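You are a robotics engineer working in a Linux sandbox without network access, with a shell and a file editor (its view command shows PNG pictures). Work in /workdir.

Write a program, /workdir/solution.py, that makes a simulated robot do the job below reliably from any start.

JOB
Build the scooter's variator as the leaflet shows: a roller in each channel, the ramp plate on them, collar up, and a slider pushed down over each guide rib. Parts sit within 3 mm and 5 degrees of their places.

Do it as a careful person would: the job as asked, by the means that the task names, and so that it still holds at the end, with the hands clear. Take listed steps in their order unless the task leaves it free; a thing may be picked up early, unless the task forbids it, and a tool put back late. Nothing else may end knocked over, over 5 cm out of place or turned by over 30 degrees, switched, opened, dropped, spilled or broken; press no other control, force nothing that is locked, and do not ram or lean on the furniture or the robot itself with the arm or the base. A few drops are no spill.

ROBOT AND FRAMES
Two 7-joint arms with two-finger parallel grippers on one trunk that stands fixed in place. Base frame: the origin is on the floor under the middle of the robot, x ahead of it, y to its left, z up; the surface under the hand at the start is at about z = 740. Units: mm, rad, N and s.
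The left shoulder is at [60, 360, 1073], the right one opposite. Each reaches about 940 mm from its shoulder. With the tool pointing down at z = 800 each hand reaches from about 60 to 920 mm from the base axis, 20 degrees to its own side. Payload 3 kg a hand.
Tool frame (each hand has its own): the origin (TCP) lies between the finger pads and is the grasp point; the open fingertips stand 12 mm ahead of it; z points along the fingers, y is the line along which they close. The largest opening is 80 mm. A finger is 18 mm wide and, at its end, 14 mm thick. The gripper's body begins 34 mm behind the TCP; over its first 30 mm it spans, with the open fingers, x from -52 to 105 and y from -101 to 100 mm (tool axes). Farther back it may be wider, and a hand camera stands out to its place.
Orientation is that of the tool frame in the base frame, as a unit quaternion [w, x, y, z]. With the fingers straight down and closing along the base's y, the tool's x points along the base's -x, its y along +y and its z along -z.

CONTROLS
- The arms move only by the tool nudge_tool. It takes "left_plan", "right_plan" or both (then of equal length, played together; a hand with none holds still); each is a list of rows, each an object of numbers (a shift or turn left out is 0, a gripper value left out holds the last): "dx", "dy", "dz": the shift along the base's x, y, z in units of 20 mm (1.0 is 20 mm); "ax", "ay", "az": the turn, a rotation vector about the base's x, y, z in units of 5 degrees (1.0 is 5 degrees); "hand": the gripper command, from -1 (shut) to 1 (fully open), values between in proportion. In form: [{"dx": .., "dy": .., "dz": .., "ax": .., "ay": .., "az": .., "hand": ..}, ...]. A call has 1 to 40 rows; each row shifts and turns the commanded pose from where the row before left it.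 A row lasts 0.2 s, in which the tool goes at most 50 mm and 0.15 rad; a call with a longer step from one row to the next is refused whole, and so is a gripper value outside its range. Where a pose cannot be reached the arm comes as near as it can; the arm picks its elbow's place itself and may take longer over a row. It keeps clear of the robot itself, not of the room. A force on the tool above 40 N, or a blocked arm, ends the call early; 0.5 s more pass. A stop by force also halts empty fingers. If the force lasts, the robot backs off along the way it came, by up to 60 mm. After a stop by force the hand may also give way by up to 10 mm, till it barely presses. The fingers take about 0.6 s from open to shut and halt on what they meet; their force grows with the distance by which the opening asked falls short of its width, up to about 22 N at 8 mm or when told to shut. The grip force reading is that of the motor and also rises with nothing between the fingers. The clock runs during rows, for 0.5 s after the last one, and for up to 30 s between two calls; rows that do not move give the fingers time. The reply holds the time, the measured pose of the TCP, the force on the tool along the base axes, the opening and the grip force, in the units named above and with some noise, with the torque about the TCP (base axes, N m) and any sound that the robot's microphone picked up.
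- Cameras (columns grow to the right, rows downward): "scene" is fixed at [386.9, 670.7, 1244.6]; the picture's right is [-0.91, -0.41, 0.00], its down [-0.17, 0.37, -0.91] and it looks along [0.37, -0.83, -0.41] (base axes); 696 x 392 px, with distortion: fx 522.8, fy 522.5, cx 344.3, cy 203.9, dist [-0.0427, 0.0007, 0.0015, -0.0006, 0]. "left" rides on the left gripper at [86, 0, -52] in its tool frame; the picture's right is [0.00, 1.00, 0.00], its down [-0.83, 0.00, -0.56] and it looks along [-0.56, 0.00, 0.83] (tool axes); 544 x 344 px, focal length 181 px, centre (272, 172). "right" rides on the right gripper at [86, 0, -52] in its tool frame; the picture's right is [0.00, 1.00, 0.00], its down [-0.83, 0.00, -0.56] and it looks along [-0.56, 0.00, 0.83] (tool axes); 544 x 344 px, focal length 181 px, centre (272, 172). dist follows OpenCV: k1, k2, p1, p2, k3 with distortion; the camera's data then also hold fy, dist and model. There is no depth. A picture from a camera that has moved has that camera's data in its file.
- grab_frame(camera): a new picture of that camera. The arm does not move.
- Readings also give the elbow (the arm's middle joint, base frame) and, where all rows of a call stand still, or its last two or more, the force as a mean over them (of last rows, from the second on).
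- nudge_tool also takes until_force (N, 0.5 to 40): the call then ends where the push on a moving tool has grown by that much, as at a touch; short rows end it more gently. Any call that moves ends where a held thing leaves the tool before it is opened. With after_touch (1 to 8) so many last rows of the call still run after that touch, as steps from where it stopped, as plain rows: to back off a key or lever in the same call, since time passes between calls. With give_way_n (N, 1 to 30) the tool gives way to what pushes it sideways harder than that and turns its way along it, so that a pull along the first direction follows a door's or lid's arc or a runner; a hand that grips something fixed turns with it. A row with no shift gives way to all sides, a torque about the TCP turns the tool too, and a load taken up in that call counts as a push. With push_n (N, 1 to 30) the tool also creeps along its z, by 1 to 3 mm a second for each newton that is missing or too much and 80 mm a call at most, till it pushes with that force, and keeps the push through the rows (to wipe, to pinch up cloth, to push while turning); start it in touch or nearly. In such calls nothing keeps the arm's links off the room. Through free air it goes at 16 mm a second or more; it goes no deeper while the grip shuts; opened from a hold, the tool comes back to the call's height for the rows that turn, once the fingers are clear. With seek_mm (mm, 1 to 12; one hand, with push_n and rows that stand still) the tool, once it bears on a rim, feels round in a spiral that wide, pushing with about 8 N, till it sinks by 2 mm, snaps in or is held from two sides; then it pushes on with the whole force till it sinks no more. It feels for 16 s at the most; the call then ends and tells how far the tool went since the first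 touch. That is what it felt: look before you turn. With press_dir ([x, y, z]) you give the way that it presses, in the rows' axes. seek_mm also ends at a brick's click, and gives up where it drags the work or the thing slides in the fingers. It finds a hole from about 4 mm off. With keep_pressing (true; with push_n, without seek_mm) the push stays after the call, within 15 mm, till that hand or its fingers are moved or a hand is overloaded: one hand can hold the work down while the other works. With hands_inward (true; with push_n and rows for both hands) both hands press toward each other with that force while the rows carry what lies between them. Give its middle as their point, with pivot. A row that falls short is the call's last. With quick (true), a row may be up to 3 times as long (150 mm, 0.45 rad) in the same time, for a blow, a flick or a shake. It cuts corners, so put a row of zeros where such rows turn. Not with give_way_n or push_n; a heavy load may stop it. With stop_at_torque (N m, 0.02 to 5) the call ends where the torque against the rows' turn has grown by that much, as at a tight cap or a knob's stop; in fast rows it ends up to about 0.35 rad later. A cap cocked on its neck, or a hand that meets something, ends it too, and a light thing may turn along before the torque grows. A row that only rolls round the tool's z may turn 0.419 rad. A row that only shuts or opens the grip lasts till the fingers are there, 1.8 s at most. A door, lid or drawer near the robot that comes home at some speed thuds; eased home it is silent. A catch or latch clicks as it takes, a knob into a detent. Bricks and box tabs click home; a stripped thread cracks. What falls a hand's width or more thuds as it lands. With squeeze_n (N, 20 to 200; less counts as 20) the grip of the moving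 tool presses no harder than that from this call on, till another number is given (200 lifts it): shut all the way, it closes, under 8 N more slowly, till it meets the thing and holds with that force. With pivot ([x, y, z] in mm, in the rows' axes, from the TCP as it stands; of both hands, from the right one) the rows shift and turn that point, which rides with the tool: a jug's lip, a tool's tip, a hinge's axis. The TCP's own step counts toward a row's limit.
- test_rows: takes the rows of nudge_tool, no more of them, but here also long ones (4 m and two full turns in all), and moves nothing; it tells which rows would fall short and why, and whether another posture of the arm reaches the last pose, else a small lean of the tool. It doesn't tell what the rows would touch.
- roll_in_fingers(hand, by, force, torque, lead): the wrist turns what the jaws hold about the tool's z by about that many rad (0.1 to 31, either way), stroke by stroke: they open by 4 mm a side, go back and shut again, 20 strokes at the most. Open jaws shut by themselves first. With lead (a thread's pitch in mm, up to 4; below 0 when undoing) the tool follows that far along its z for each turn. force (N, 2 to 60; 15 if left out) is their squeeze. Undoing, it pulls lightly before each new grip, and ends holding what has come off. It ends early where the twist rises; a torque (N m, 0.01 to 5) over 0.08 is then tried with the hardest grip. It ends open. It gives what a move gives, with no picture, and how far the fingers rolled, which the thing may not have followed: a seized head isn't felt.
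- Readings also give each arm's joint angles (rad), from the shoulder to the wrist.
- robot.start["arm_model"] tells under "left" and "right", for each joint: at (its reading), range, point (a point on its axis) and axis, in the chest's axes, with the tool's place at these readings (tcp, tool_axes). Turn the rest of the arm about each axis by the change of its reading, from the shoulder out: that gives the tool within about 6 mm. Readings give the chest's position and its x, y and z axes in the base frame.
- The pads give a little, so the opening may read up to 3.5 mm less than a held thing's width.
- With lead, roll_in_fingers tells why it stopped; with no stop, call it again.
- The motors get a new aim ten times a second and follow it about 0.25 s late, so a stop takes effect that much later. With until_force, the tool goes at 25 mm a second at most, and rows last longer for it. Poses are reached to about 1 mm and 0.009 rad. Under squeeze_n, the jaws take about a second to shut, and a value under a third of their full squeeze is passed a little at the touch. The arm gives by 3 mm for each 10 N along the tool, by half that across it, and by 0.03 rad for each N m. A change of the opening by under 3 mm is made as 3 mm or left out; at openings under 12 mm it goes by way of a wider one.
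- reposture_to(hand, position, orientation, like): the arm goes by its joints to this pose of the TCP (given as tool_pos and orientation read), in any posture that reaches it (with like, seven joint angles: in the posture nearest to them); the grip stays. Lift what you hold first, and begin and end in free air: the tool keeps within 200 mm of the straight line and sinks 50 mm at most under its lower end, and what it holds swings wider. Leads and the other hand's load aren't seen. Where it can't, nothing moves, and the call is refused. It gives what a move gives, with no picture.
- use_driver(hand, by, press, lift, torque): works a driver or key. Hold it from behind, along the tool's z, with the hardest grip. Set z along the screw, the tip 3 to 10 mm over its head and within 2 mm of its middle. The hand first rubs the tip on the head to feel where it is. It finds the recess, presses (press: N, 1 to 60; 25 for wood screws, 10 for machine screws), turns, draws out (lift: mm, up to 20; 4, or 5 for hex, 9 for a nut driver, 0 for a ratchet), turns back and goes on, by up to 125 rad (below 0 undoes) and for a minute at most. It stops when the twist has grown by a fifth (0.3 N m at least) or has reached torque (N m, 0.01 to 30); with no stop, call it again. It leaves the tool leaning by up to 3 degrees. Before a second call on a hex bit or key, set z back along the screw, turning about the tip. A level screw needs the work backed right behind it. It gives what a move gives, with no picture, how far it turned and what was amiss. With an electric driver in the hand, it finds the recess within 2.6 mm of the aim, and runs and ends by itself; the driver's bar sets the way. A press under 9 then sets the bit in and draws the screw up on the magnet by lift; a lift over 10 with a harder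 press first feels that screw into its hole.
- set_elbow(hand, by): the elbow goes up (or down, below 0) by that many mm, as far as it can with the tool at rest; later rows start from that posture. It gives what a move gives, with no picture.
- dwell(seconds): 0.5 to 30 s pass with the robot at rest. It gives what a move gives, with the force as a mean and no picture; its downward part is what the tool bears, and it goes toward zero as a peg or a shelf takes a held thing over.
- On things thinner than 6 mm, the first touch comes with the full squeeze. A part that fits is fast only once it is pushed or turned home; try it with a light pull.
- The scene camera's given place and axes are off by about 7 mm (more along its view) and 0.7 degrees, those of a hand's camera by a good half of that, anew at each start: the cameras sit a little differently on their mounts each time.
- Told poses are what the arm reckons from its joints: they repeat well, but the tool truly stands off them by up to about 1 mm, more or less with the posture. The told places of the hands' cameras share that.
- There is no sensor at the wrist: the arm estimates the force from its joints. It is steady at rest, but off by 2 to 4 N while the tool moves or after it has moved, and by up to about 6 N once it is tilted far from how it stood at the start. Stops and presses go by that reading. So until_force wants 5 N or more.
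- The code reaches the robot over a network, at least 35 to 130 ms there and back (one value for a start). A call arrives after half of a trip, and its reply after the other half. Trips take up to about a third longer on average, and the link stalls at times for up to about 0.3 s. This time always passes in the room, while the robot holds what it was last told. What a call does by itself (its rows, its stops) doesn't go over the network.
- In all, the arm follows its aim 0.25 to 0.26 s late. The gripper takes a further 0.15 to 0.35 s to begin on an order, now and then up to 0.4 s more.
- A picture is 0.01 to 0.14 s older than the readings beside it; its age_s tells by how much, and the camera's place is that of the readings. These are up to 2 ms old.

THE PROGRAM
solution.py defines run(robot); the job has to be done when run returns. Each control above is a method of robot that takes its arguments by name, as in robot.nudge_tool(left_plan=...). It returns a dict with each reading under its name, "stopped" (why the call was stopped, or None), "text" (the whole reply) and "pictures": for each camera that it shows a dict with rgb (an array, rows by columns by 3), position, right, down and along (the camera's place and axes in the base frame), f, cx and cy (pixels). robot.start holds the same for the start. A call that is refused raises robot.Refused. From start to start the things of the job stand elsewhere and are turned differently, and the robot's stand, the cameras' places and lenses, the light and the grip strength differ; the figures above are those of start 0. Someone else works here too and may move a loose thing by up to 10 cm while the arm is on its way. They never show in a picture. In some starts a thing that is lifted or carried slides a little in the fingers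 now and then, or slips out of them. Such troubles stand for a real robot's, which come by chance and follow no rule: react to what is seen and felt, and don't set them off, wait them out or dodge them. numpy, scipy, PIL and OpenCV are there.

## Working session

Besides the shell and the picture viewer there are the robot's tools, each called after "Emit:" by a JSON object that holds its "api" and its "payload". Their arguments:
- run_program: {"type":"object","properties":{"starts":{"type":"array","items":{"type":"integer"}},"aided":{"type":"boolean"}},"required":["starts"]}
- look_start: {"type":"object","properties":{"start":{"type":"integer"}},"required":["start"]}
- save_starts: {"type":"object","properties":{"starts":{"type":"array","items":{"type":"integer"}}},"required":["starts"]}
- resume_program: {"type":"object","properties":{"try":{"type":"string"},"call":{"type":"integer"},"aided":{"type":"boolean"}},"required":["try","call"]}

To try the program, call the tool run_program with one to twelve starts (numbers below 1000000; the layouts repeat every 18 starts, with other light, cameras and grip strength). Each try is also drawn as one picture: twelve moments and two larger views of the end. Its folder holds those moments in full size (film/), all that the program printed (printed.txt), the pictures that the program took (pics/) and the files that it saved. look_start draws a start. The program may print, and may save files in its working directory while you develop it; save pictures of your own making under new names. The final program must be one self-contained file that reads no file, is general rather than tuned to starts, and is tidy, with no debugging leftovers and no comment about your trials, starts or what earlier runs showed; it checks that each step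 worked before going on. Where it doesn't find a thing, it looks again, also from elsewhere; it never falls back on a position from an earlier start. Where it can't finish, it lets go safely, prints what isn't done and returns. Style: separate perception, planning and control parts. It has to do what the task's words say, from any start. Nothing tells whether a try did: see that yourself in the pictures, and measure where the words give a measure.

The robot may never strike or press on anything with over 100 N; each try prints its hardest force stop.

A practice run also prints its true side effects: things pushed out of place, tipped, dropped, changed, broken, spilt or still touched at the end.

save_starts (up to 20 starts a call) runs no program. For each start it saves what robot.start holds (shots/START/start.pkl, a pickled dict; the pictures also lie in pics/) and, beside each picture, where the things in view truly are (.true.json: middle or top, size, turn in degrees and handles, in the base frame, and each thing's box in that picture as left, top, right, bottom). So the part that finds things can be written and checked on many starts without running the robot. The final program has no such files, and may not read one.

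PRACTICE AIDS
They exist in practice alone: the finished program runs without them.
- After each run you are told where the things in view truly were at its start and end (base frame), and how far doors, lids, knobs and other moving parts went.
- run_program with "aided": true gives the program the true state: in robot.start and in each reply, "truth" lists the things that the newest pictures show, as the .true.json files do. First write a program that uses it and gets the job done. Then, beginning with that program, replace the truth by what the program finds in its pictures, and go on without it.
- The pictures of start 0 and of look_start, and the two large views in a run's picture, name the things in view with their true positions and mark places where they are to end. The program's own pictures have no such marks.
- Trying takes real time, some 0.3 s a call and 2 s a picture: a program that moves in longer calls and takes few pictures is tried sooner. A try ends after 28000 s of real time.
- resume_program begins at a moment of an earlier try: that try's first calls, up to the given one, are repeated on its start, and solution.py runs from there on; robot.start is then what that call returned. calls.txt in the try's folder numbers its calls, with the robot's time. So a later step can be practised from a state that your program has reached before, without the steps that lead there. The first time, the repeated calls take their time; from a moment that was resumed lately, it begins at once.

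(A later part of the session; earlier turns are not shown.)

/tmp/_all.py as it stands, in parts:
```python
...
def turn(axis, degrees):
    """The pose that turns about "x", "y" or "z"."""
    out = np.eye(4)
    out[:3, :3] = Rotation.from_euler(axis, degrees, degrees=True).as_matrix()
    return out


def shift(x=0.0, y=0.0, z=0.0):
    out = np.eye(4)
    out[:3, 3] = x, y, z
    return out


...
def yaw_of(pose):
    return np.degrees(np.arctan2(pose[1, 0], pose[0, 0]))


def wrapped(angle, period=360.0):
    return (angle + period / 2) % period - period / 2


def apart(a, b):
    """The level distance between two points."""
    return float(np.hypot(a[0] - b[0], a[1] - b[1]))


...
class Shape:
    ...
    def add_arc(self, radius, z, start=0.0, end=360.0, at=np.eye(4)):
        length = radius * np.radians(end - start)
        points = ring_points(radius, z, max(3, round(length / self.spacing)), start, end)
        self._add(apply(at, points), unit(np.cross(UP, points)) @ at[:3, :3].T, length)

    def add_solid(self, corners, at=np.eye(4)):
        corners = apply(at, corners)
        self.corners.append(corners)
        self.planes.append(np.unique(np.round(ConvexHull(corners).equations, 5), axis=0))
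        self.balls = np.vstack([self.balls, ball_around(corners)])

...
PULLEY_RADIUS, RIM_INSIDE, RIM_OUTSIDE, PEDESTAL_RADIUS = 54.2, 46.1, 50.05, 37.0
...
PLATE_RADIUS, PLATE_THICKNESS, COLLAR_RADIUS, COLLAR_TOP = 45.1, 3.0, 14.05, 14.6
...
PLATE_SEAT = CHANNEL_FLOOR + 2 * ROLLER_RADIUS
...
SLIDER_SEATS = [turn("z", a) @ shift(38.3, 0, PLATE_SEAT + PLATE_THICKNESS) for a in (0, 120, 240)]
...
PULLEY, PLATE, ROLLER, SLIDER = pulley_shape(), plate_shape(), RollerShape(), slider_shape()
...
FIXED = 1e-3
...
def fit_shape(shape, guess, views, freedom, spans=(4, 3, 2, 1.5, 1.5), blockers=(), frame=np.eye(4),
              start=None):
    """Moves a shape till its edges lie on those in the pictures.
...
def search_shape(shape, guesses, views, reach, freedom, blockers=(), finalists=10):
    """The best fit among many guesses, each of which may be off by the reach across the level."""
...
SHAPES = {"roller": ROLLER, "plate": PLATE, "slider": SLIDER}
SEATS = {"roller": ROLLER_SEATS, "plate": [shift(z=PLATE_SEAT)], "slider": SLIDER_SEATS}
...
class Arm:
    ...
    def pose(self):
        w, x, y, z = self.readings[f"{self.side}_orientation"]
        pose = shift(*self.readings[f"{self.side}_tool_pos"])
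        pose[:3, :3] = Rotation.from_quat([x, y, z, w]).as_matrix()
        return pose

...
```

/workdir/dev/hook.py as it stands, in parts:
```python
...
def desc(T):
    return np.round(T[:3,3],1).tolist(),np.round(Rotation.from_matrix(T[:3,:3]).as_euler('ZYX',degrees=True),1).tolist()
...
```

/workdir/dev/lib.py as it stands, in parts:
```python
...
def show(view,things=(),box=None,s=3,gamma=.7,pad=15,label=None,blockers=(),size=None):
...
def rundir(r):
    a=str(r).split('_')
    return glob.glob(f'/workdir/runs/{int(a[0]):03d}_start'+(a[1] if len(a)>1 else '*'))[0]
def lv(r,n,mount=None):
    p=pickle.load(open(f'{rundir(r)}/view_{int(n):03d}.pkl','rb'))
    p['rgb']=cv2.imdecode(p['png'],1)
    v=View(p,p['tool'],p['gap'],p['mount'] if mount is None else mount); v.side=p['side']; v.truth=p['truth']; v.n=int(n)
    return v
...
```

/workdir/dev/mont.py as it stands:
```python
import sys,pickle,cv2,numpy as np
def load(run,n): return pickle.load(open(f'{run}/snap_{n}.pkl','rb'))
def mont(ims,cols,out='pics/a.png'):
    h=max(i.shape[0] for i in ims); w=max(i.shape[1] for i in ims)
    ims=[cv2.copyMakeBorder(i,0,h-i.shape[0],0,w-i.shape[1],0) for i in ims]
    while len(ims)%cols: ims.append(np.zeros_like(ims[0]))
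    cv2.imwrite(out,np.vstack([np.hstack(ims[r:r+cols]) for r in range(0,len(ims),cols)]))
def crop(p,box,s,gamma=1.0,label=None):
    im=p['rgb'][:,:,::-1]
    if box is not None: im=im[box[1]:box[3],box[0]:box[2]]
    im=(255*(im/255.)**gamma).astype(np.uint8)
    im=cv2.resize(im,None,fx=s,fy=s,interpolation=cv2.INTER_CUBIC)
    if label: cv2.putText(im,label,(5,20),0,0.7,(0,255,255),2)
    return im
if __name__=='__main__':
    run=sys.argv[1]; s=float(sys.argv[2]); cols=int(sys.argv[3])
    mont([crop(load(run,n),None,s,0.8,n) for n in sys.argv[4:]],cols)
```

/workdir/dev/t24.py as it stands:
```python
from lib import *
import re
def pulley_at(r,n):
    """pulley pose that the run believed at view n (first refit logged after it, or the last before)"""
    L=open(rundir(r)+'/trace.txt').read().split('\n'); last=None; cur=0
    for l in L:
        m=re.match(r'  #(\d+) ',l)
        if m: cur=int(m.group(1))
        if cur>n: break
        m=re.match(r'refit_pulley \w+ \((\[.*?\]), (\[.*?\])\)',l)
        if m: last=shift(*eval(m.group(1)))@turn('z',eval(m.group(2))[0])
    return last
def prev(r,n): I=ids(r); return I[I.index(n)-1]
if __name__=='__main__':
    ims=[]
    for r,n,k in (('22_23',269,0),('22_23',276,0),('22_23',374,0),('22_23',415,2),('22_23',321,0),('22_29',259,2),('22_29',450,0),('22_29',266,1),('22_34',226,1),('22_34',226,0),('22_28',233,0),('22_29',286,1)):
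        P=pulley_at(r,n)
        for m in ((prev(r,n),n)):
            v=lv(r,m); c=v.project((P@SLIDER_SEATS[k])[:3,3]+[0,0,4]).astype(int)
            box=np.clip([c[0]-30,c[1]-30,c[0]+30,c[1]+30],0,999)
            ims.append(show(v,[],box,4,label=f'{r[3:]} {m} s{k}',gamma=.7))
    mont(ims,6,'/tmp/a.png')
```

```bash
cd /workdir; for r in 29_13; do f=$(python -c "
import sys; sys.path.insert(0,'dev')
from lib import *
print(rundir('$r'))"); grep -n "refit_pulley\|===\|!!" $f/trace.txt | cut -c1-190 | tail -60; done
```

```text
84:plan_leg === roller left w14 aside 0 from ([799.3, -5.8, 768.6], [89.1, -0.0, 0.0]) seat 4 cost 13.2 lean 25->-35 target [ 793. -114.  804.] way [0. 0. 0.] (4.0s)
102:refit_pulley True ([768.4, -100.1, 754.0], [59.8, 0.0, 0.0]) sup 0.61 
111:plan_leg === roller left w14 aside 0 from ([799.0, 104.5, 768.8], [89.7, -0.0, 0.0]) seat 1 cost 10.4 lean -0->10 target [745. -86. 806.] way [0. 0. 0.] (2.9s)
123:refit_pulley True ([769.1, -100.3, 754.8], [55.1, 0.0, 0.0]) sup 0.70 
131:plan_leg === roller right w14 aside 0 from ([719.0, 104.7, 768.6], [91.6, -0.0, 0.0]) seat 0 cost 10.1 lean 10->0 target [771. -73. 805.] way [0. 0. 0.] (2.2s)
144:refit_pulley True ([768.9, -100.2, 754.6], [55.2, 0.0, 0.0]) sup 0.64 
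153:plan_leg === roller right w14 aside 0 from ([718.7, 49.5, 768.5], [90.4, 0.0, -0.0]) seat 5 cost 9.2 lean -0->-0 target [794. -88. 805.] way [0. 0. 0.] (1.6s)
166:refit_pulley True ([769.2, -100.2, 754.6], [55.2, 0.0, 0.0]) sup 0.68 
174:plan_leg === roller right w14 aside 0 from ([718.6, -5.5, 768.7], [90.1, -0.0, -0.0]) seat 2 cost 9.2 lean 0->-0 target [ 744. -112.  805.] way [0. 0. 0.] 
186:refit_pulley True ([769.0, -100.3, 754.7], [55.2, 0.0, 0.0]) sup 0.73 
194:plan_leg === roller left w14 aside 0 from ([798.7, 49.5, 768.7], [90.7, -0.0, -0.0]) seat None cost 14.5 lean 10->-0 target [719.  -5. 769.] way [0. 0. 0.] (7.8s)
216:plan_leg === roller right w14 aside 0 from ([718.0, -5.5, 768.5], [90.0, 0.0, -0.0]) seat 3 cost 9.2 lean -0->0 target [ 767. -128.  805.] way [0. 0. 0.] 
230:refit_pulley True ([768.8, -100.1, 754.2], [55.2, 0.0, 0.0]) sup 0.70 
244:refit_pulley True ([768.7, -100.2, 754.5], [55.2, 0.0, 0.0]) sup 0.74 
253:plan_leg === plate right w28 aside 0 from ([803.6, -265.7, 764.2], [100.1, 0.0, 0.0]) seat 0 cost 4.9 lean -0->-0 target [ 769. -100.  807.] way [0. 0. 0.] 
264:refit_pulley True ([769.1, -100.2, 754.2], [55.1, 0.0, 0.0]) sup 0.60 
282:refit_pulley True ([768.9, -100.1, 754.6], [55.3, 0.0, 0.0]) sup 0.58 
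288:plan_leg === slider right w17 aside 0 from ([631.3, -74.5, 763.2], [100.1, -0.0, -0.0]) seat 1 cost 6.6 lean -7->-7 target [731. -97. 811.] way [0. 0. 0.] 
299:refit_pulley True ([768.9, -100.5, 750.9], [55.3, 0.0, 0.0]) sup 0.62 
315:!! assemble the slider did not go down its rib
319:refit_pulley True ([769.0, -100.3, 751.1], [55.4, 0.0, 0.0]) sup 0.60 
333:refit_pulley True ([769.8, -100.4, 751.2], [54.5, 0.0, 0.0]) sup 0.38 (2.3s)
369:refit_pulley True ([769.6, -100.5, 751.7], [54.8, 0.0, 0.0]) sup 0.36 (2.4s)
399:!! plan_leg there is no way to take hold of the plate
400:!! assemble there is no way to take hold of the plate
408:refit_pulley True ([769.5, -100.6, 751.3], [55.4, 0.0, 0.0]) sup 0.37 (2.3s)
432:!! plan_leg there is no way to take hold of the plate
433:!! assemble there is no way to take hold of the plate
441:refit_pulley True ([769.7, -100.7, 751.7], [55.3, 0.0, 0.0]) sup 0.33 (2.4s)
467:!! plan_leg there is no way to take hold of the plate
468:!! assemble there is no way to take hold of the plate
476:refit_pulley True ([769.7, -100.3, 751.2], [55.3, 0.0, 0.0]) sup 0.37 (2.2s)
502:!! plan_leg there is no way to take hold of the plate
503:!! assemble there is no way to take hold of the plate
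```

```bash
cd /workdir/dev; cat > t50.py <<'E'
from t24 import *
v=lv('29_13',262)
for t in v.truth: print({k:t[k] for k in t if k not in('box',)})
ims=[]
for r,n in (('29_13',262),('29_13',294),('29_7',419),('29_8',298)):
    v=lv(r,n); P=pulley_at(r,n); print(r,n,desc(P))
    ims.append(show(v,[(PULLEY,P)],size=500,blockers=[(PLATE,P@SEATS['plate'][0])],label=f'{r} {n}'))
    P=P.copy(); P[2,3]=754.4
    ims.append(show(v,[(PULLEY,P)],size=500,blockers=[(PLATE,P@SEATS['plate'][0])],label=f'{r} {n} z754.4'))
mont(ims,4,'/tmp/a.png')
E
timeout 500 python -u t50.py
```

```text
{'name': 'roller weight', 'centre': [747.0, -85.0, 798.0], 'size': [18.0, 18.0, 14.0], 'yaw': -35.0, 'tilt': 90, 'foot_top_z': [787.0, 808.0]}
{'name': 'roller weight', 'centre': [767.0, -126.0, 798.0], 'size': [18.0, 18.0, 14.0], 'yaw': -92.0, 'tilt': 90, 'foot_top_z': [787.0, 808.0]}
{'name': 'roller weight', 'centre': [791.0, -115.0, 798.0], 'size': [18.0, 18.0, 14.0], 'yaw': 145.0, 'tilt': 90, 'foot_top_z': [785.0, 810.0]}
{'name': 'roller weight', 'centre': [771.0, -74.0, 798.0], 'size': [18.0, 18.0, 14.0], 'yaw': -94.0, 'tilt': 90, 'foot_top_z': [787.0, 808.0]}
{'name': 'roller weight', 'centre': [793.0, -89.0, 798.0], 'size': [18.0, 18.0, 14.0], 'yaw': -155.0, 'tilt': 90, 'foot_top_z': [787.0, 808.0]}
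{'name': 'roller weight', 'centre': [745.0, -112.0, 798.0], 'size': [18.0, 18.0, 14.0], 'yaw': -155.0, 'tilt': 90, 'foot_top_z': [788.0, 808.0]}
{'name': 'ramp plate', 'centre': [769.0, -100.0, 814.0], 'size': [90.0, 89.0, 15.0], 'yaw': 25.0, 'tilt': 0, 'foot_top_z': [807.0, 822.0]}
{'name': 'guide slider', 'centre': [622.0, 21.0, 762.0], 'size': [12.0, 17.0, 17.0], 'yaw': -105.0, 'tilt': 0, 'foot_top_z': [754.0, 771.0]}
{'name': 'guide slider', 'centre': [730.0, -97.0, 845.0], 'size': [12.0, 17.0, 17.0], 'yaw': 175.0, 'tilt': 0, 'foot_top_z': [837.0, 854.0]}
{'name': 'guide slider', 'centre': [909.0, -231.0, 746.0], 'size': [12.0, 17.0, 17.0], 'yaw': -135.0, 'tilt': 90, 'foot_top_z': [740.0, 752.0]}
{'name': 'variator pulley', 'centre': [769.0, -100.0, 799.0], 'size': [108.0, 108.0, 45.0], 'yaw': -95.0, 'tilt': 0, 'foot_top_z': [776.0, 821.0]}
{'name': 'variator board', 'centre': [744.0, -100.0, 780.0], 'size': [540.0, 300.0, 80.0], 'yaw': -90.0, 'tilt': 0, 'foot_top_z': [740.0, 820.0]}
{'name': 'variator leaflet', 'centre': [1047.0, -184.0, 873.0], 'size': [420.0, 193.0, 265.0], 'yaw': -98.0, 'tilt': 0, 'foot_top_z': [740.0, 1005.0]}
29_13 262 ([768.9, -100.5, 750.9], [55.3, 0.0, 0.0])
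29_13 294 ([769.8, -100.4, 751.2], [54.5, 0.0, 0.0])
29_7 419 ([768.5, -51.2, 751.0], [59.8, 0.0, 0.0])
29_8 298 ([768.8, -148.6, 752.2], [57.5, 0.0, 0.0])
```

View /tmp/a.png

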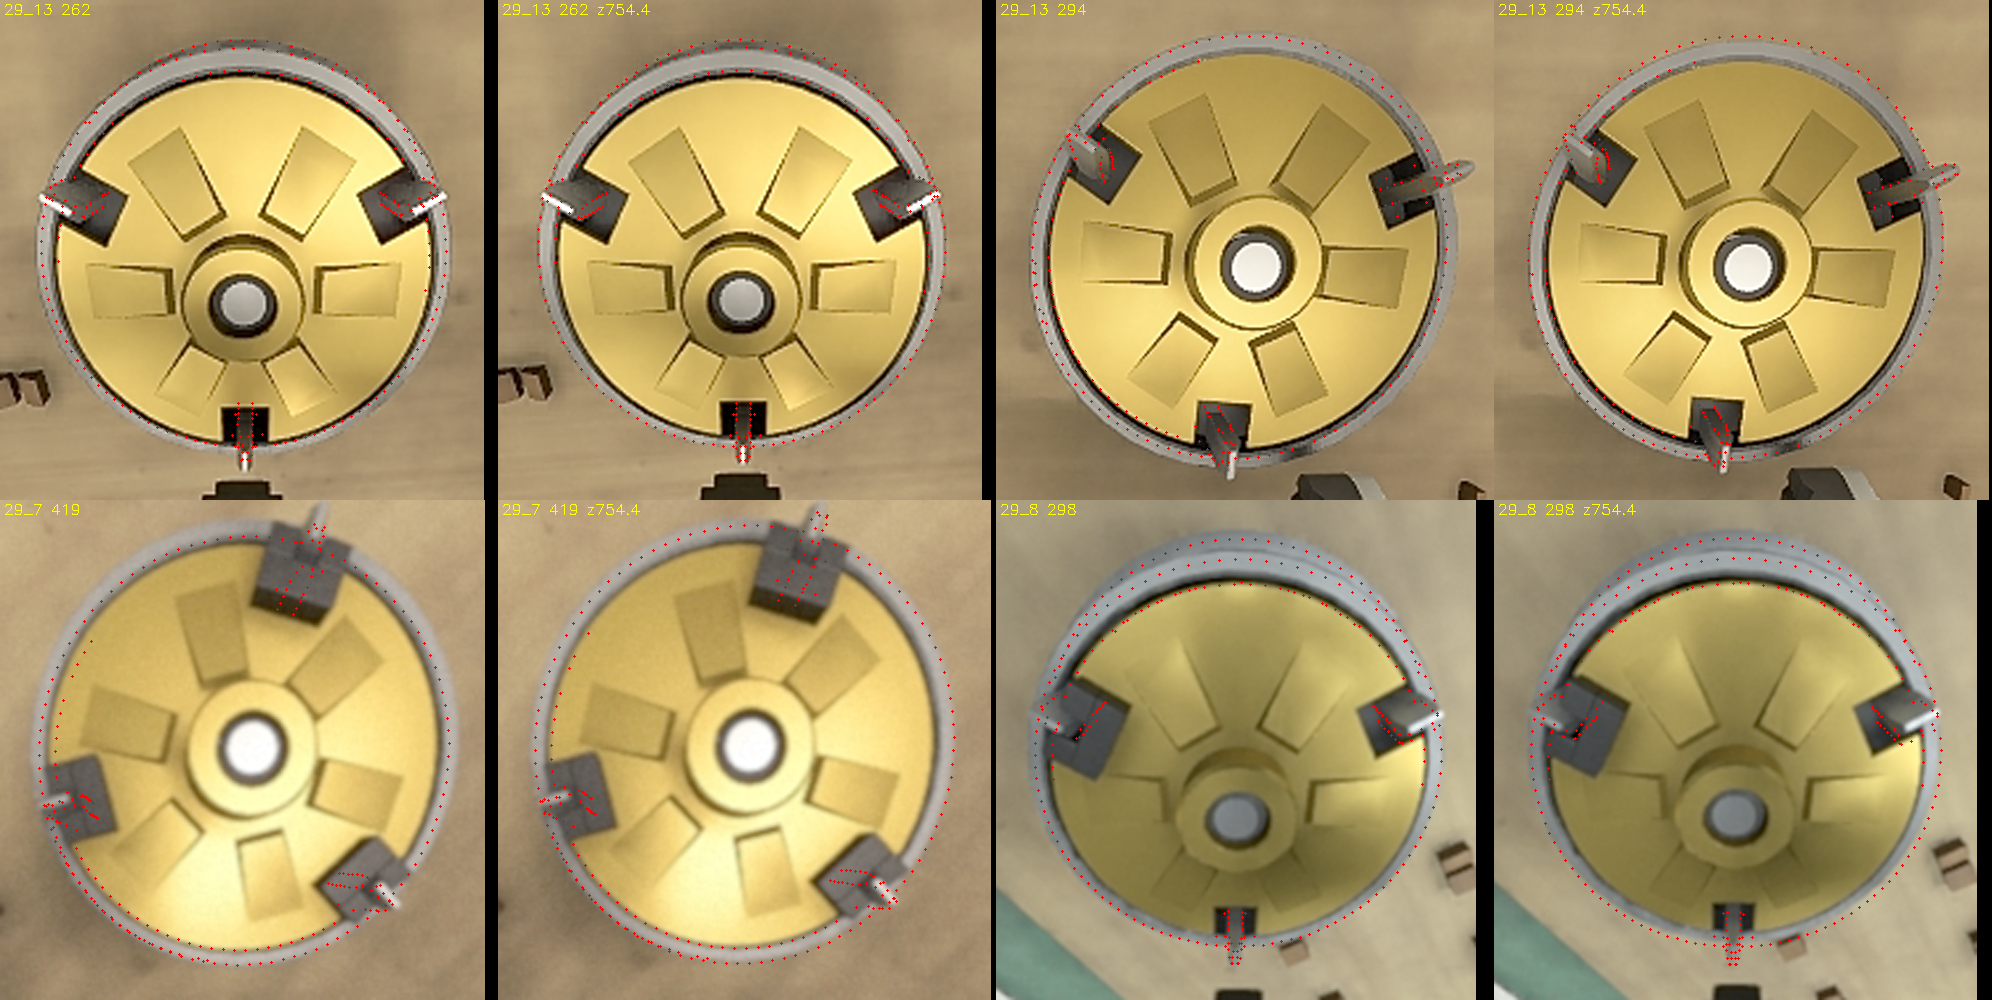

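```bash
cd /workdir/dev; cat > t51.py <<'E'
from t24 import *
import copy
def cases(runs):
    for r in runs:
        d=rundir(r); L=open(d+'/trace.txt').read().split('\n'); looks=[]; z0=None; since=[]
        for l in L:
            m=re.match(r'  #(\d+) look',l)
            if m: looks.append(int(m.group(1)))
            m=re.match(r'refit_pulley \w+ \((\[.*?\]), (\[.*?\])\)',l)
            if m:
                n=looks[-1]; held=os.path.exists(f'{d}/held_{n:03d}.pkl')
                ns=[n] if held or n-looks[-2]>5 else looks[-2:]
                V=[lv(r,i) for i in ns]; T={}
                for v in V:
                    for t in v.truth:
                        if 'centre' in t: T.setdefault(t['name'].split()[-1],[]).append(t)
                if 'pulley' not in T or 'plate' not in T: continue
                p=T['pulley'][0]; q=T['plate'][0]
                if apart(p['centre'],q['centre'])>2 or q['centre'][2]>815 or q['tilt']>1: continue
                P=shift(*p['centre'][:2],754)@turn('z',p['yaw']+150)
                bl=[]
                for s in SLIDER_SEATS:
                    if any(np.linalg.norm((P@s)[:3,3]-t['centre'])<4 for t in T.get('slider',[])): bl.append((SLIDER,P@s))
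                if held:
                    h=pickle.load(open(f'{d}/held_{n:03d}.pkl','rb')); bl.append((SHAPES[h['kind']],V[0].tool@h['held']))
                yield r,ns,V,P,bl,eval(m.group(1))
def lidded(drop_inside=True,plate=True):
    s=copy.deepcopy(PULLEY)
    if drop_inside:
        k=~((np.abs(np.hypot(*s.points[:,:2].T)-RIM_INSIDE)<.01))
        s.points,s.directions,s.lengths=s.points[k],s.directions[k],s.lengths[k]
    at=shift(z=PLATE_SEAT)
    if plate:
        for radius,z in ((COLLAR_RADIUS,COLLAR_TOP),(7.5,COLLAR_TOP)): s.add_arc(radius,z,at=at)
        for a in (0,120,240): s.add_arc(PLATE_RADIUS,PLATE_THICKNESS,a+17,a+103,at)
    for c in PLATE.corners: s.add_solid(c,at)
    return s
if __name__=='__main__':
    runs=[os.path.basename(d)[1:3]+'_'+d.split('start')[1] for d in sorted(glob.glob('/workdir/runs/02[29]_*'))]
    C=list(cases(runs)); print(len(C))
    pickle.dump([(r,ns,P,[(p) for s,p in bl if s is SLIDER],o) for r,ns,V,P,bl,o in C],open('/tmp/c51.pkl','wb'))
    rng=np.random.default_rng(0)
    G=[shift(*rng.normal(0,[.8,.8,.4]))@c[3]@turn('z',rng.normal(0,2)) for c in C]
    for name,sh,sz in (('plain fixed',lidded(False,False),FIXED),('noinside fixed',lidded(True,False),FIXED),('comp fixed',lidded(),FIXED),('comp .7',lidded(),.7),('comp 1.5',lidded(),1.5)):
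        E=[]
        for (r,ns,V,P,bl,o),g in zip(C,G):
            f=fit_shape(sh,g,V,(2,2,sz,FIXED,FIXED,3),(5,4,3,2,1.5,1.5),bl)
            E.append([*(f.pose-P)[:3,3],wrapped(yaw_of(f.pose)-yaw_of(P),120),f.support])
        E=np.array(E); print(name,'mean',E.mean(0).round(2),'sd',E.std(0).round(2),'max',np.abs(E).max(0).round(2),'minsup',E[:,4].min().round(2),flush=True)
        w=np.argsort(-np.abs(E[:,:4]).max(1))[:4]
        for i in w: print('    ',C[i][0],C[i][1],E[i].round(2))
E
timeout 560 python -u t51.py
```

```text
83
plain fixed mean [-0.06 -0.2  -0.09  0.24  0.51] sd [0.66 0.8  0.41 1.68 0.1 ] max [1.59 1.78 1.24 5.93 0.74] minsup 0.3
     29_8 [406] [ 0.07  0.29  0.22 -5.93  0.41]
     29_7 [401] [-0.54  0.78 -0.33  5.45  0.49]
     29_17 [467, 470] [0.3  0.05 0.05 5.38 0.4 ]
     29_17 [542, 545] [ 0.24  0.63 -0.35  5.32  0.36]
noinside fixed mean [-0.14 -0.2  -0.09  0.18  0.53] sd [0.7  0.95 0.41 1.76 0.14] max [2.27 2.25 1.24 7.09 0.76] minsup 0.2
     29_17 [542, 545] [-0.51 -0.55 -0.35  7.09  0.24]
     29_8 [406] [-0.53  1.49  0.22 -5.75  0.51]
     29_7 [401] [-0.46  0.63 -0.33  5.38  0.48]
     29_17 [467, 470] [0.29 0.15 0.05 5.35 0.43]
comp fixed mean [-0.05 -0.25 -0.09  0.2   0.56] sd [0.54 0.87 0.41 1.61 0.11] max [1.21 1.65 1.24 5.74 0.78] minsup 0.24
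     29_8 [406] [-0.44  1.31  0.22 -5.74  0.51]
     29_17 [467, 470] [0.5  0.09 0.05 5.45 0.46]
     29_17 [542, 545] [ 0.28  0.64 -0.35  5.24  0.29]
     29_7 [401] [-0.08  0.28 -0.33  5.12  0.52]
comp .7 mean [-0.02 -0.27  0.04  0.18  0.6 ] sd [0.53 0.82 0.69 1.63 0.1 ] max [1.06 1.77 2.41 6.45 0.79] minsup 0.28
     29_8 [406] [-0.55  1.   -0.76 -6.45  0.67]
     29_17 [467, 470] [ 0.5  -0.09  0.85  5.73  0.54]
     29_17 [542, 545] [0.74 0.57 1.37 5.28 0.47]
     29_7 [401] [-0.03  0.13 -0.01  5.1   0.53]
comp 1.5 mean [-0.02 -0.27  0.04  0.18  0.6 ] sd [0.53 0.82 0.71 1.64 0.1 ] max [1.06 1.78 2.58 6.38 0.79] minsup 0.28
     29_8 [406] [-0.56  1.   -0.78 -6.38  0.66]
     29_17 [467, 470] [ 0.5  -0.08  0.86  5.7   0.54]
     29_17 [542, 545] [0.73 0.57 1.39 5.31 0.47]
     29_7 [401] [-0.04  0.11  0.09  5.11  0.53]
```

```bash
cd /workdir/dev; cat > t52.py <<'E'
from t51 import *
C=pickle.load(open('/tmp/c51.pkl','rb')); sh=lidded(); ims=[]
for r,ns,P,bl,o in C:
    if (r,ns[0]) in (('29_8',406),('29_17',467),('29_7',401),('29_17',542)):
        V=[lv(r,n) for n in ns]; b=[(SLIDER,p) for p in bl]
        f=fit_shape(sh,P,V,(2,2,.7,FIXED,FIXED,3),(5,4,3,2,1.5,1.5),b); print(r,ns,desc(P),desc(f.pose),f.support,o,[(t['yaw'],t['tilt'],t['foot_top_z']) for t in V[0].truth if t['name'].split()[-1] in('plate','pulley')])
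        ims.append(show(V[0],[(sh,P)],size=480,blockers=b,label=f'{r} {ns} truth'))
        ims.append(show(V[0],[(sh,f.pose)],size=480,blockers=b,label=f'{r} {ns} fit'))
mont(ims,4,'/tmp/a.png')
E
timeout 560 python -u t52.py
```

```text
29_17 [467, 470] ([769.0, -50.0, 754.0], [62.0, 0.0, 0.0]) ([769.47, -50.08, 754.88], [61.8, 0.0, -0.0]) 0.6004006572952124 [769.9, -48.1, 749.1] [(32.0, 0, [806.0, 822.0]), (-88.0, 0, [776.0, 821.0])]
29_17 [542, 545] ([769.0, -50.0, 754.0], [63.0, 0.0, 0.0]) ([769.68, -49.51, 755.4], [62.4, 0.0, -0.0]) 0.5183844145573289 [769.3, -48.0, 748.3] [(34.0, 0, [806.0, 822.0]), (-87.0, 0, [776.0, 821.0])]
29_7 [401] ([769.0, -50.0, 754.0], [60.0, 0.0, 0.0]) ([768.92, -49.83, 754.21], [59.6, 0.0, -0.0]) 0.5568087254270848 [768.8, -49.9, 754.5] [(-90.0, 0, [806.0, 822.0]), (-90.0, 0, [776.0, 821.0])]
29_8 [406] ([769.0, -150.0, 754.0], [57.0, 0.0, 0.0]) ([768.46, -148.96, 753.24], [57.2, 0.0, -0.0]) 0.7194334820088157 [769.1, -148.8, 750.8] [(27.0, 0, [807.0, 822.0]), (-93.0, 0, [776.0, 821.0])]
```

View /tmp/a.png

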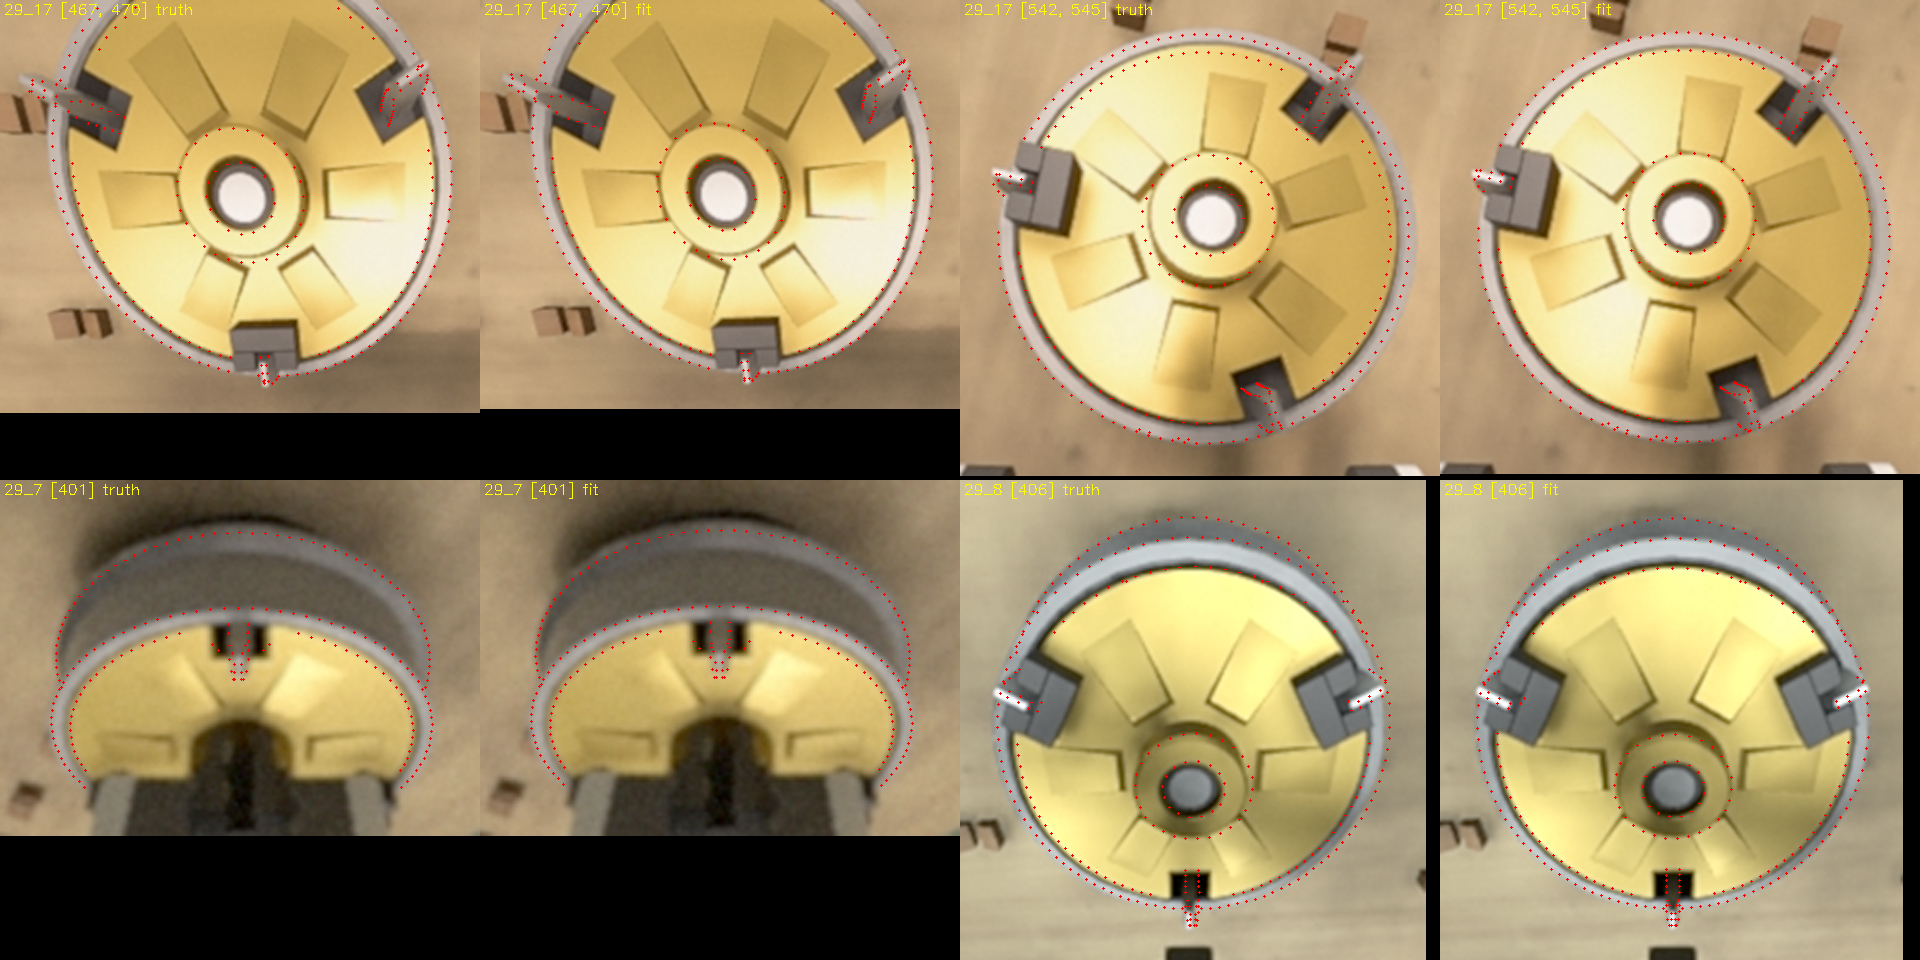

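```bash
cd /workdir/dev; cat > t53.py <<'E'
from t51 import *
import time
C=pickle.load(open('/tmp/c51.pkl','rb')); sh=lidded()
rng=np.random.default_rng(1); E=[];E2=[]; t=time.time()
for r,ns,P,bl,o in C:
    V=[lv(r,n) for n in ns]; b=[(SLIDER,p) for p in bl]
    g=shift(*rng.normal(0,[.8,.8,.4]))@P@turn('z',rng.uniform(-9,9))
    f0=fit_shape(sh,g,V,(2,2,.7,FIXED,FIXED,3),(5,4,3,2,1.5,1.5),b)
    fs=[fit_shape(sh,f0.pose@turn('z',a),V,(1,1,FIXED,FIXED,FIXED,3),(3,2,1.5),b) for a in range(-12,13,3)]
    for EE,key in ((E,lambda f:f.support),(E2,lambda f:f.merit)):
        f=max(fs,key=key)
        EE.append([*(f.pose-P)[:3,3],wrapped(yaw_of(f.pose)-yaw_of(P),120),f.support])
print(time.time()-t)
for E in (E,E2):
    E=np.array(E); print('mean',E.mean(0).round(2),'sd',E.std(0).round(2),'max',np.abs(E).max(0).round(2),'minsup',E[:,4].min().round(2),flush=True)
    for i in np.argsort(-np.abs(E[:,:4]).max(1))[:8]: print('    ',C[i][0],C[i][1],E[i].round(2))
E
timeout 560 python -u t53.py
```

```text
38.47119140625
mean [-0.04 -0.18  0.14 -0.1   0.61] sd [0.54 0.88 0.51 0.65 0.1 ] max [1.14 1.92 1.31 2.58 0.79] minsup 0.25
     29_7 [294] [ 0.1   1.92 -0.25 -2.58  0.25]
     22_29 [236, 239] [-0.56  0.78  0.02 -2.51  0.25]
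     29_17 [401, 404] [-0.95  1.64  0.33  1.97  0.26]
     22_28 [324, 327] [ 0.35  1.05 -0.22 -1.85  0.64]
     22_29 [276] [ 0.59 -1.76  0.78 -0.39  0.62]
     29_8 [273] [-0.78  1.56 -1.22 -0.62  0.62]
     29_7 [359, 362] [ 0.56 -1.55  0.14 -0.24  0.62]
     22_29 [263, 266] [ 0.71 -1.5   0.46 -0.27  0.58]
mean [-0.04 -0.18  0.14 -0.1   0.61] sd [0.54 0.88 0.51 0.65 0.1 ] max [1.14 1.92 1.31 2.58 0.79] minsup 0.25
     29_7 [294] [ 0.1   1.92 -0.25 -2.58  0.25]
     22_29 [236, 239] [-0.56  0.78  0.02 -2.51  0.25]
     29_17 [401, 404] [-0.95  1.64  0.33  1.97  0.26]
     22_28 [324, 327] [ 0.35  1.05 -0.22 -1.85  0.64]
     22_29 [276] [ 0.59 -1.76  0.78 -0.39  0.62]
     29_8 [273] [-0.78  1.56 -1.22 -0.62  0.62]
     29_7 [359, 362] [ 0.56 -1.55  0.14 -0.24  0.62]
     22_29 [263, 266] [ 0.71 -1.5   0.46 -0.27  0.58]
```

```bash
cd /workdir/dev; cat > t52.py <<'E'
from t51 import *
C=pickle.load(open('/tmp/c51.pkl','rb')); sh=lidded(); ims=[]
for r,ns,P,bl,o in C:
    if (r,ns[0]) in (('29_7',294),('22_29',236),('29_17',401),('22_28',324)):
        V=[lv(r,n) for n in ns]; b=[(SLIDER,p) for p in bl]
        f=fit_shape(sh,P,V,(2,2,.7,FIXED,FIXED,3),(5,4,3,2,1.5,1.5),b); print(r,ns,desc(P),desc(f.pose),f.support,o,[(t['centre'],t['yaw'],t['tilt'],t['foot_top_z']) for t in V[0].truth if t['name'].split()[-1] in('plate','pulley')])
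        for v in (V[0],V[-1]): ims.append(show(v,[(sh,f.pose)],size=480,blockers=b,label=f'{r} {v.n} fit'))
mont(ims,4,'/tmp/a.png')
E
timeout 560 python -u t52.py
```

```text
22_28 [324, 327] ([769.0, -1.0, 754.0], [60.0, 0.0, 0.0]) ([769.35, 0.05, 753.83], [60.0, 0.0, 0.0]) 0.6777983615985309 [769.3, -0.1, 754.2] [([769.0, 0.0, 814.0], 30.0, 0, [807.0, 822.0]), ([769.0, -1.0, 799.0], -90.0, 0, [776.0, 821.0])]
22_29 [236, 239] ([769.0, -50.0, 754.0], [60.0, 0.0, 0.0]) ([769.71, -51.27, 754.55], [59.9, -0.0, -0.0]) 0.5364644513643413 [769.3, -51.4, 754.9] [([770.0, -50.0, 814.0], 31.0, 0, [807.0, 822.0]), ([769.0, -50.0, 799.0], -90.0, 0, [776.0, 821.0])]
29_17 [401, 404] ([769.0, -50.0, 754.0], [62.0, 0.0, 0.0]) ([769.54, -50.07, 755.01], [61.7, 0.0, -0.0]) 0.6006886839369756 [769.8, -48.0, 749.2] [([770.0, -50.0, 814.0], 32.0, 0, [806.0, 822.0]), ([769.0, -50.0, 799.0], -88.0, 0, [776.0, 821.0])]
29_7 [294] ([769.0, -50.0, 754.0], [60.0, 0.0, 0.0]) ([768.99, -51.63, 754.32], [59.5, -0.0, -0.0]) 0.4244060779853056 [769.7, -50.9, 754.9] [([769.0, -50.0, 814.0], -90.0, 0, [806.0, 822.0]), ([769.0, -50.0, 799.0], -90.0, 0, [776.0, 821.0])]
```

View /tmp/a.png

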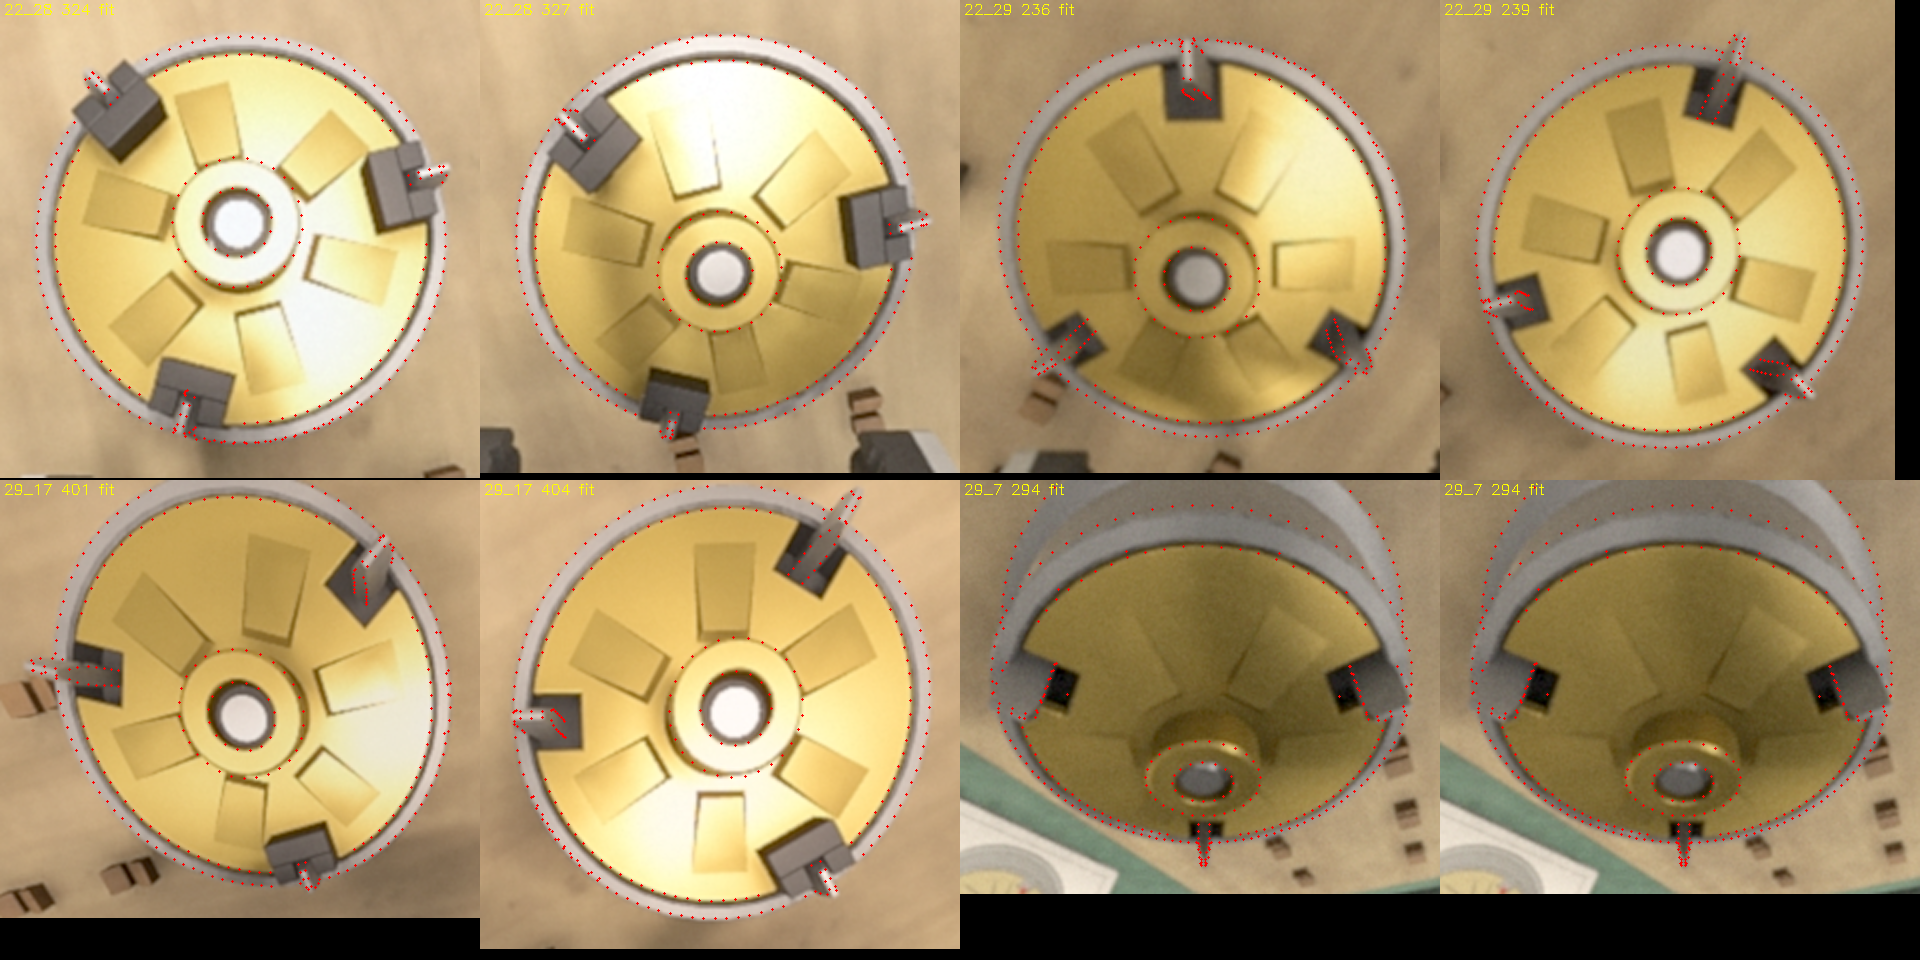

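```bash
cd /workdir/dev; cat > t54.py <<'E'
from t51 import *
import time
def allcases(runs):
    for r in runs:
        d=rundir(r); L=open(d+'/trace.txt').read().split('\n'); looks=[]
        for l in L:
            m=re.match(r'  #(\d+) look',l)
            if m: looks.append(int(m.group(1)))
            m=re.match(r'refit_pulley \w+ \((\[.*?\]), (\[.*?\])\)',l)
            if m:
                n=looks[-1]; held=os.path.exists(f'{d}/held_{n:03d}.pkl')
                if not held and n-looks[-2]>5: continue
                ns=[n] if held else looks[-2:]
                V=[lv(r,i) for i in ns]; T={}
                for t in V[-1].truth:
                    if 'centre' in t: T.setdefault(t['name'].split()[-1],[]).append(t)
                if 'pulley' not in T: continue
                p=T['pulley'][0]
                if p['tilt']>1: continue
                P=shift(*p['centre'][:2],754)@turn('z',p['yaw']+150)
                q=T.get('plate',[None])[0]
                lid=q is not None and apart(p['centre'],q['centre'])<2 and q['centre'][2]<815.5
                bl=[]
                for k,nm in (('slider','slider'),('roller','weight')):
                    for s in SEATS[k]:
                        if any(np.linalg.norm((P@s)[:3,3]-t['centre'])<4 for t in T.get(nm,[])): bl.append((k,P@s))
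                if held:
                    h=pickle.load(open(f'{d}/held_{n:03d}.pkl','rb')); bl.append((h['kind'],V[0].tool@h['held']))
                yield r,ns,P,lid,bl,eval(m.group(1))+eval(m.group(2))[:1]
if __name__=='__main__':
    runs=[os.path.basename(d)[1:3]+'_'+d.split('start')[1] for d in sorted(glob.glob('/workdir/runs/02[29]_*'))]
    C=list(allcases(runs)); pickle.dump(C,open('/tmp/c54.pkl','wb')); sh=lidded()
    rng=np.random.default_rng(1); E=[]; t=time.time()
    for r,ns,P,lid,bl,o in C:
        V=[lv(r,n) for n in ns]; b=[(SHAPES[k],p) for k,p in bl]
        g=shift(*rng.normal(0,[1.2,1.2,.4]))@P@turn('z',rng.uniform(-9,9))
        f=search_shape(sh if lid else PULLEY,[g@turn('z',a) for a in range(-12,13,2)],V,4.8,(2,2,.7,FIXED,FIXED,3),b,4)[0]
        E.append([*(f.pose-P)[:3,3],wrapped(yaw_of(f.pose)-yaw_of(P),120),f.support])
    print(time.time()-t,len(C)); E=np.array(E); lid=np.array([c[3] for c in C])
    for m in (lid,~lid):
        F=E[m]; print(m.sum(),'mean',F.mean(0).round(2),'sd',F.std(0).round(2),'max',np.abs(F).max(0).round(2),'minsup',np.sort(F[:,4])[:5].round(2),flush=True)
        for i in np.nonzero(m)[0][np.argsort(-np.abs(F[:,:4]).max(1))[:8]]: print('    ',C[i][0],C[i][1],E[i].round(2),C[i][5])
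E
timeout 560 python -u t54.py
```

```text
64.99335384368896 148
79 mean [-0.01 -0.23  0.14 -0.07  0.59] sd [0.79 1.01 0.61 0.93 0.11] max [3.04 2.41 1.89 6.15 0.79] minsup [0.31 0.33 0.33 0.34 0.34]
     29_7 [401] [-0.05  0.08  0.25 -6.15  0.54] [768.8, -49.9, 754.5, 59.7]
     22_29 [489, 492] [-3.04 -0.39 -1.67  0.06  0.33] [768.6, -50.6, 753.3, 58.0]
     22_23 [225, 228] [ 1.81 -2.41 -0.35 -1.02  0.33] [769.1, 49.6, 754.8, 59.9]
     29_8 [558, 562] [-1.05  1.3  -0.15  2.38  0.5 ] [767.8, -149.3, 749.5, 56.5]
     22_29 [351, 354] [-1.88 -2.33 -1.89 -0.5   0.31] [768.2, -51.2, 754.2, 60.1]
     29_8 [420, 424] [-1.14  2.29  0.65  0.73  0.41] [769.4, -148.6, 750.2, 57.0]
     29_17 [298, 301] [ 2.09 -0.03  1.29  2.08  0.34] [769.5, -49.9, 754.8, 62.0]
     29_17 [499, 503] [-1.86  1.69 -1.18  1.97  0.34] [769.4, -48.1, 748.1, 60.6]
69 mean [ 0.08 -0.3   0.49 -0.07  0.62] sd [0.49 0.73 0.48 0.2  0.09] max [1.34 1.61 1.47 0.86 0.77] minsup [0.38 0.45 0.45 0.46 0.47]
     29_7 [232, 235] [ 0.57 -1.61  0.44 -0.07  0.58] [769.6, -51.6, 754.4, 59.9]
     22_29 [224] [ 0.52 -1.58  1.3   0.13  0.45] [769.5, -51.6, 755.2, 60.0]
     29_7 [225, 228] [ 0.63 -1.57  0.87 -0.05  0.58] [769.6, -51.6, 754.9, 59.9]
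     22_29 [210, 213] [ 0.41 -1.49  1.21 -0.15  0.55] [769.4, -51.5, 755.2, 59.9]
     22_29 [159] [ 0.12 -1.47  1.38 -0.25  0.47] [769.1, -51.5, 755.4, 59.7]
     29_7 [175] [ 0.69 -1.47  1.11  0.04  0.6 ] [769.7, -51.5, 755.1, 60.0]
     29_7 [138] [ 0.29 -1.36  1.47 -0.21  0.49] [769.3, -51.4, 755.6, 59.8]
     22_29 [95] [-0.7  -1.43 -0.47 -0.14  0.55] [768.3, -51.4, 753.5, 59.9]
```

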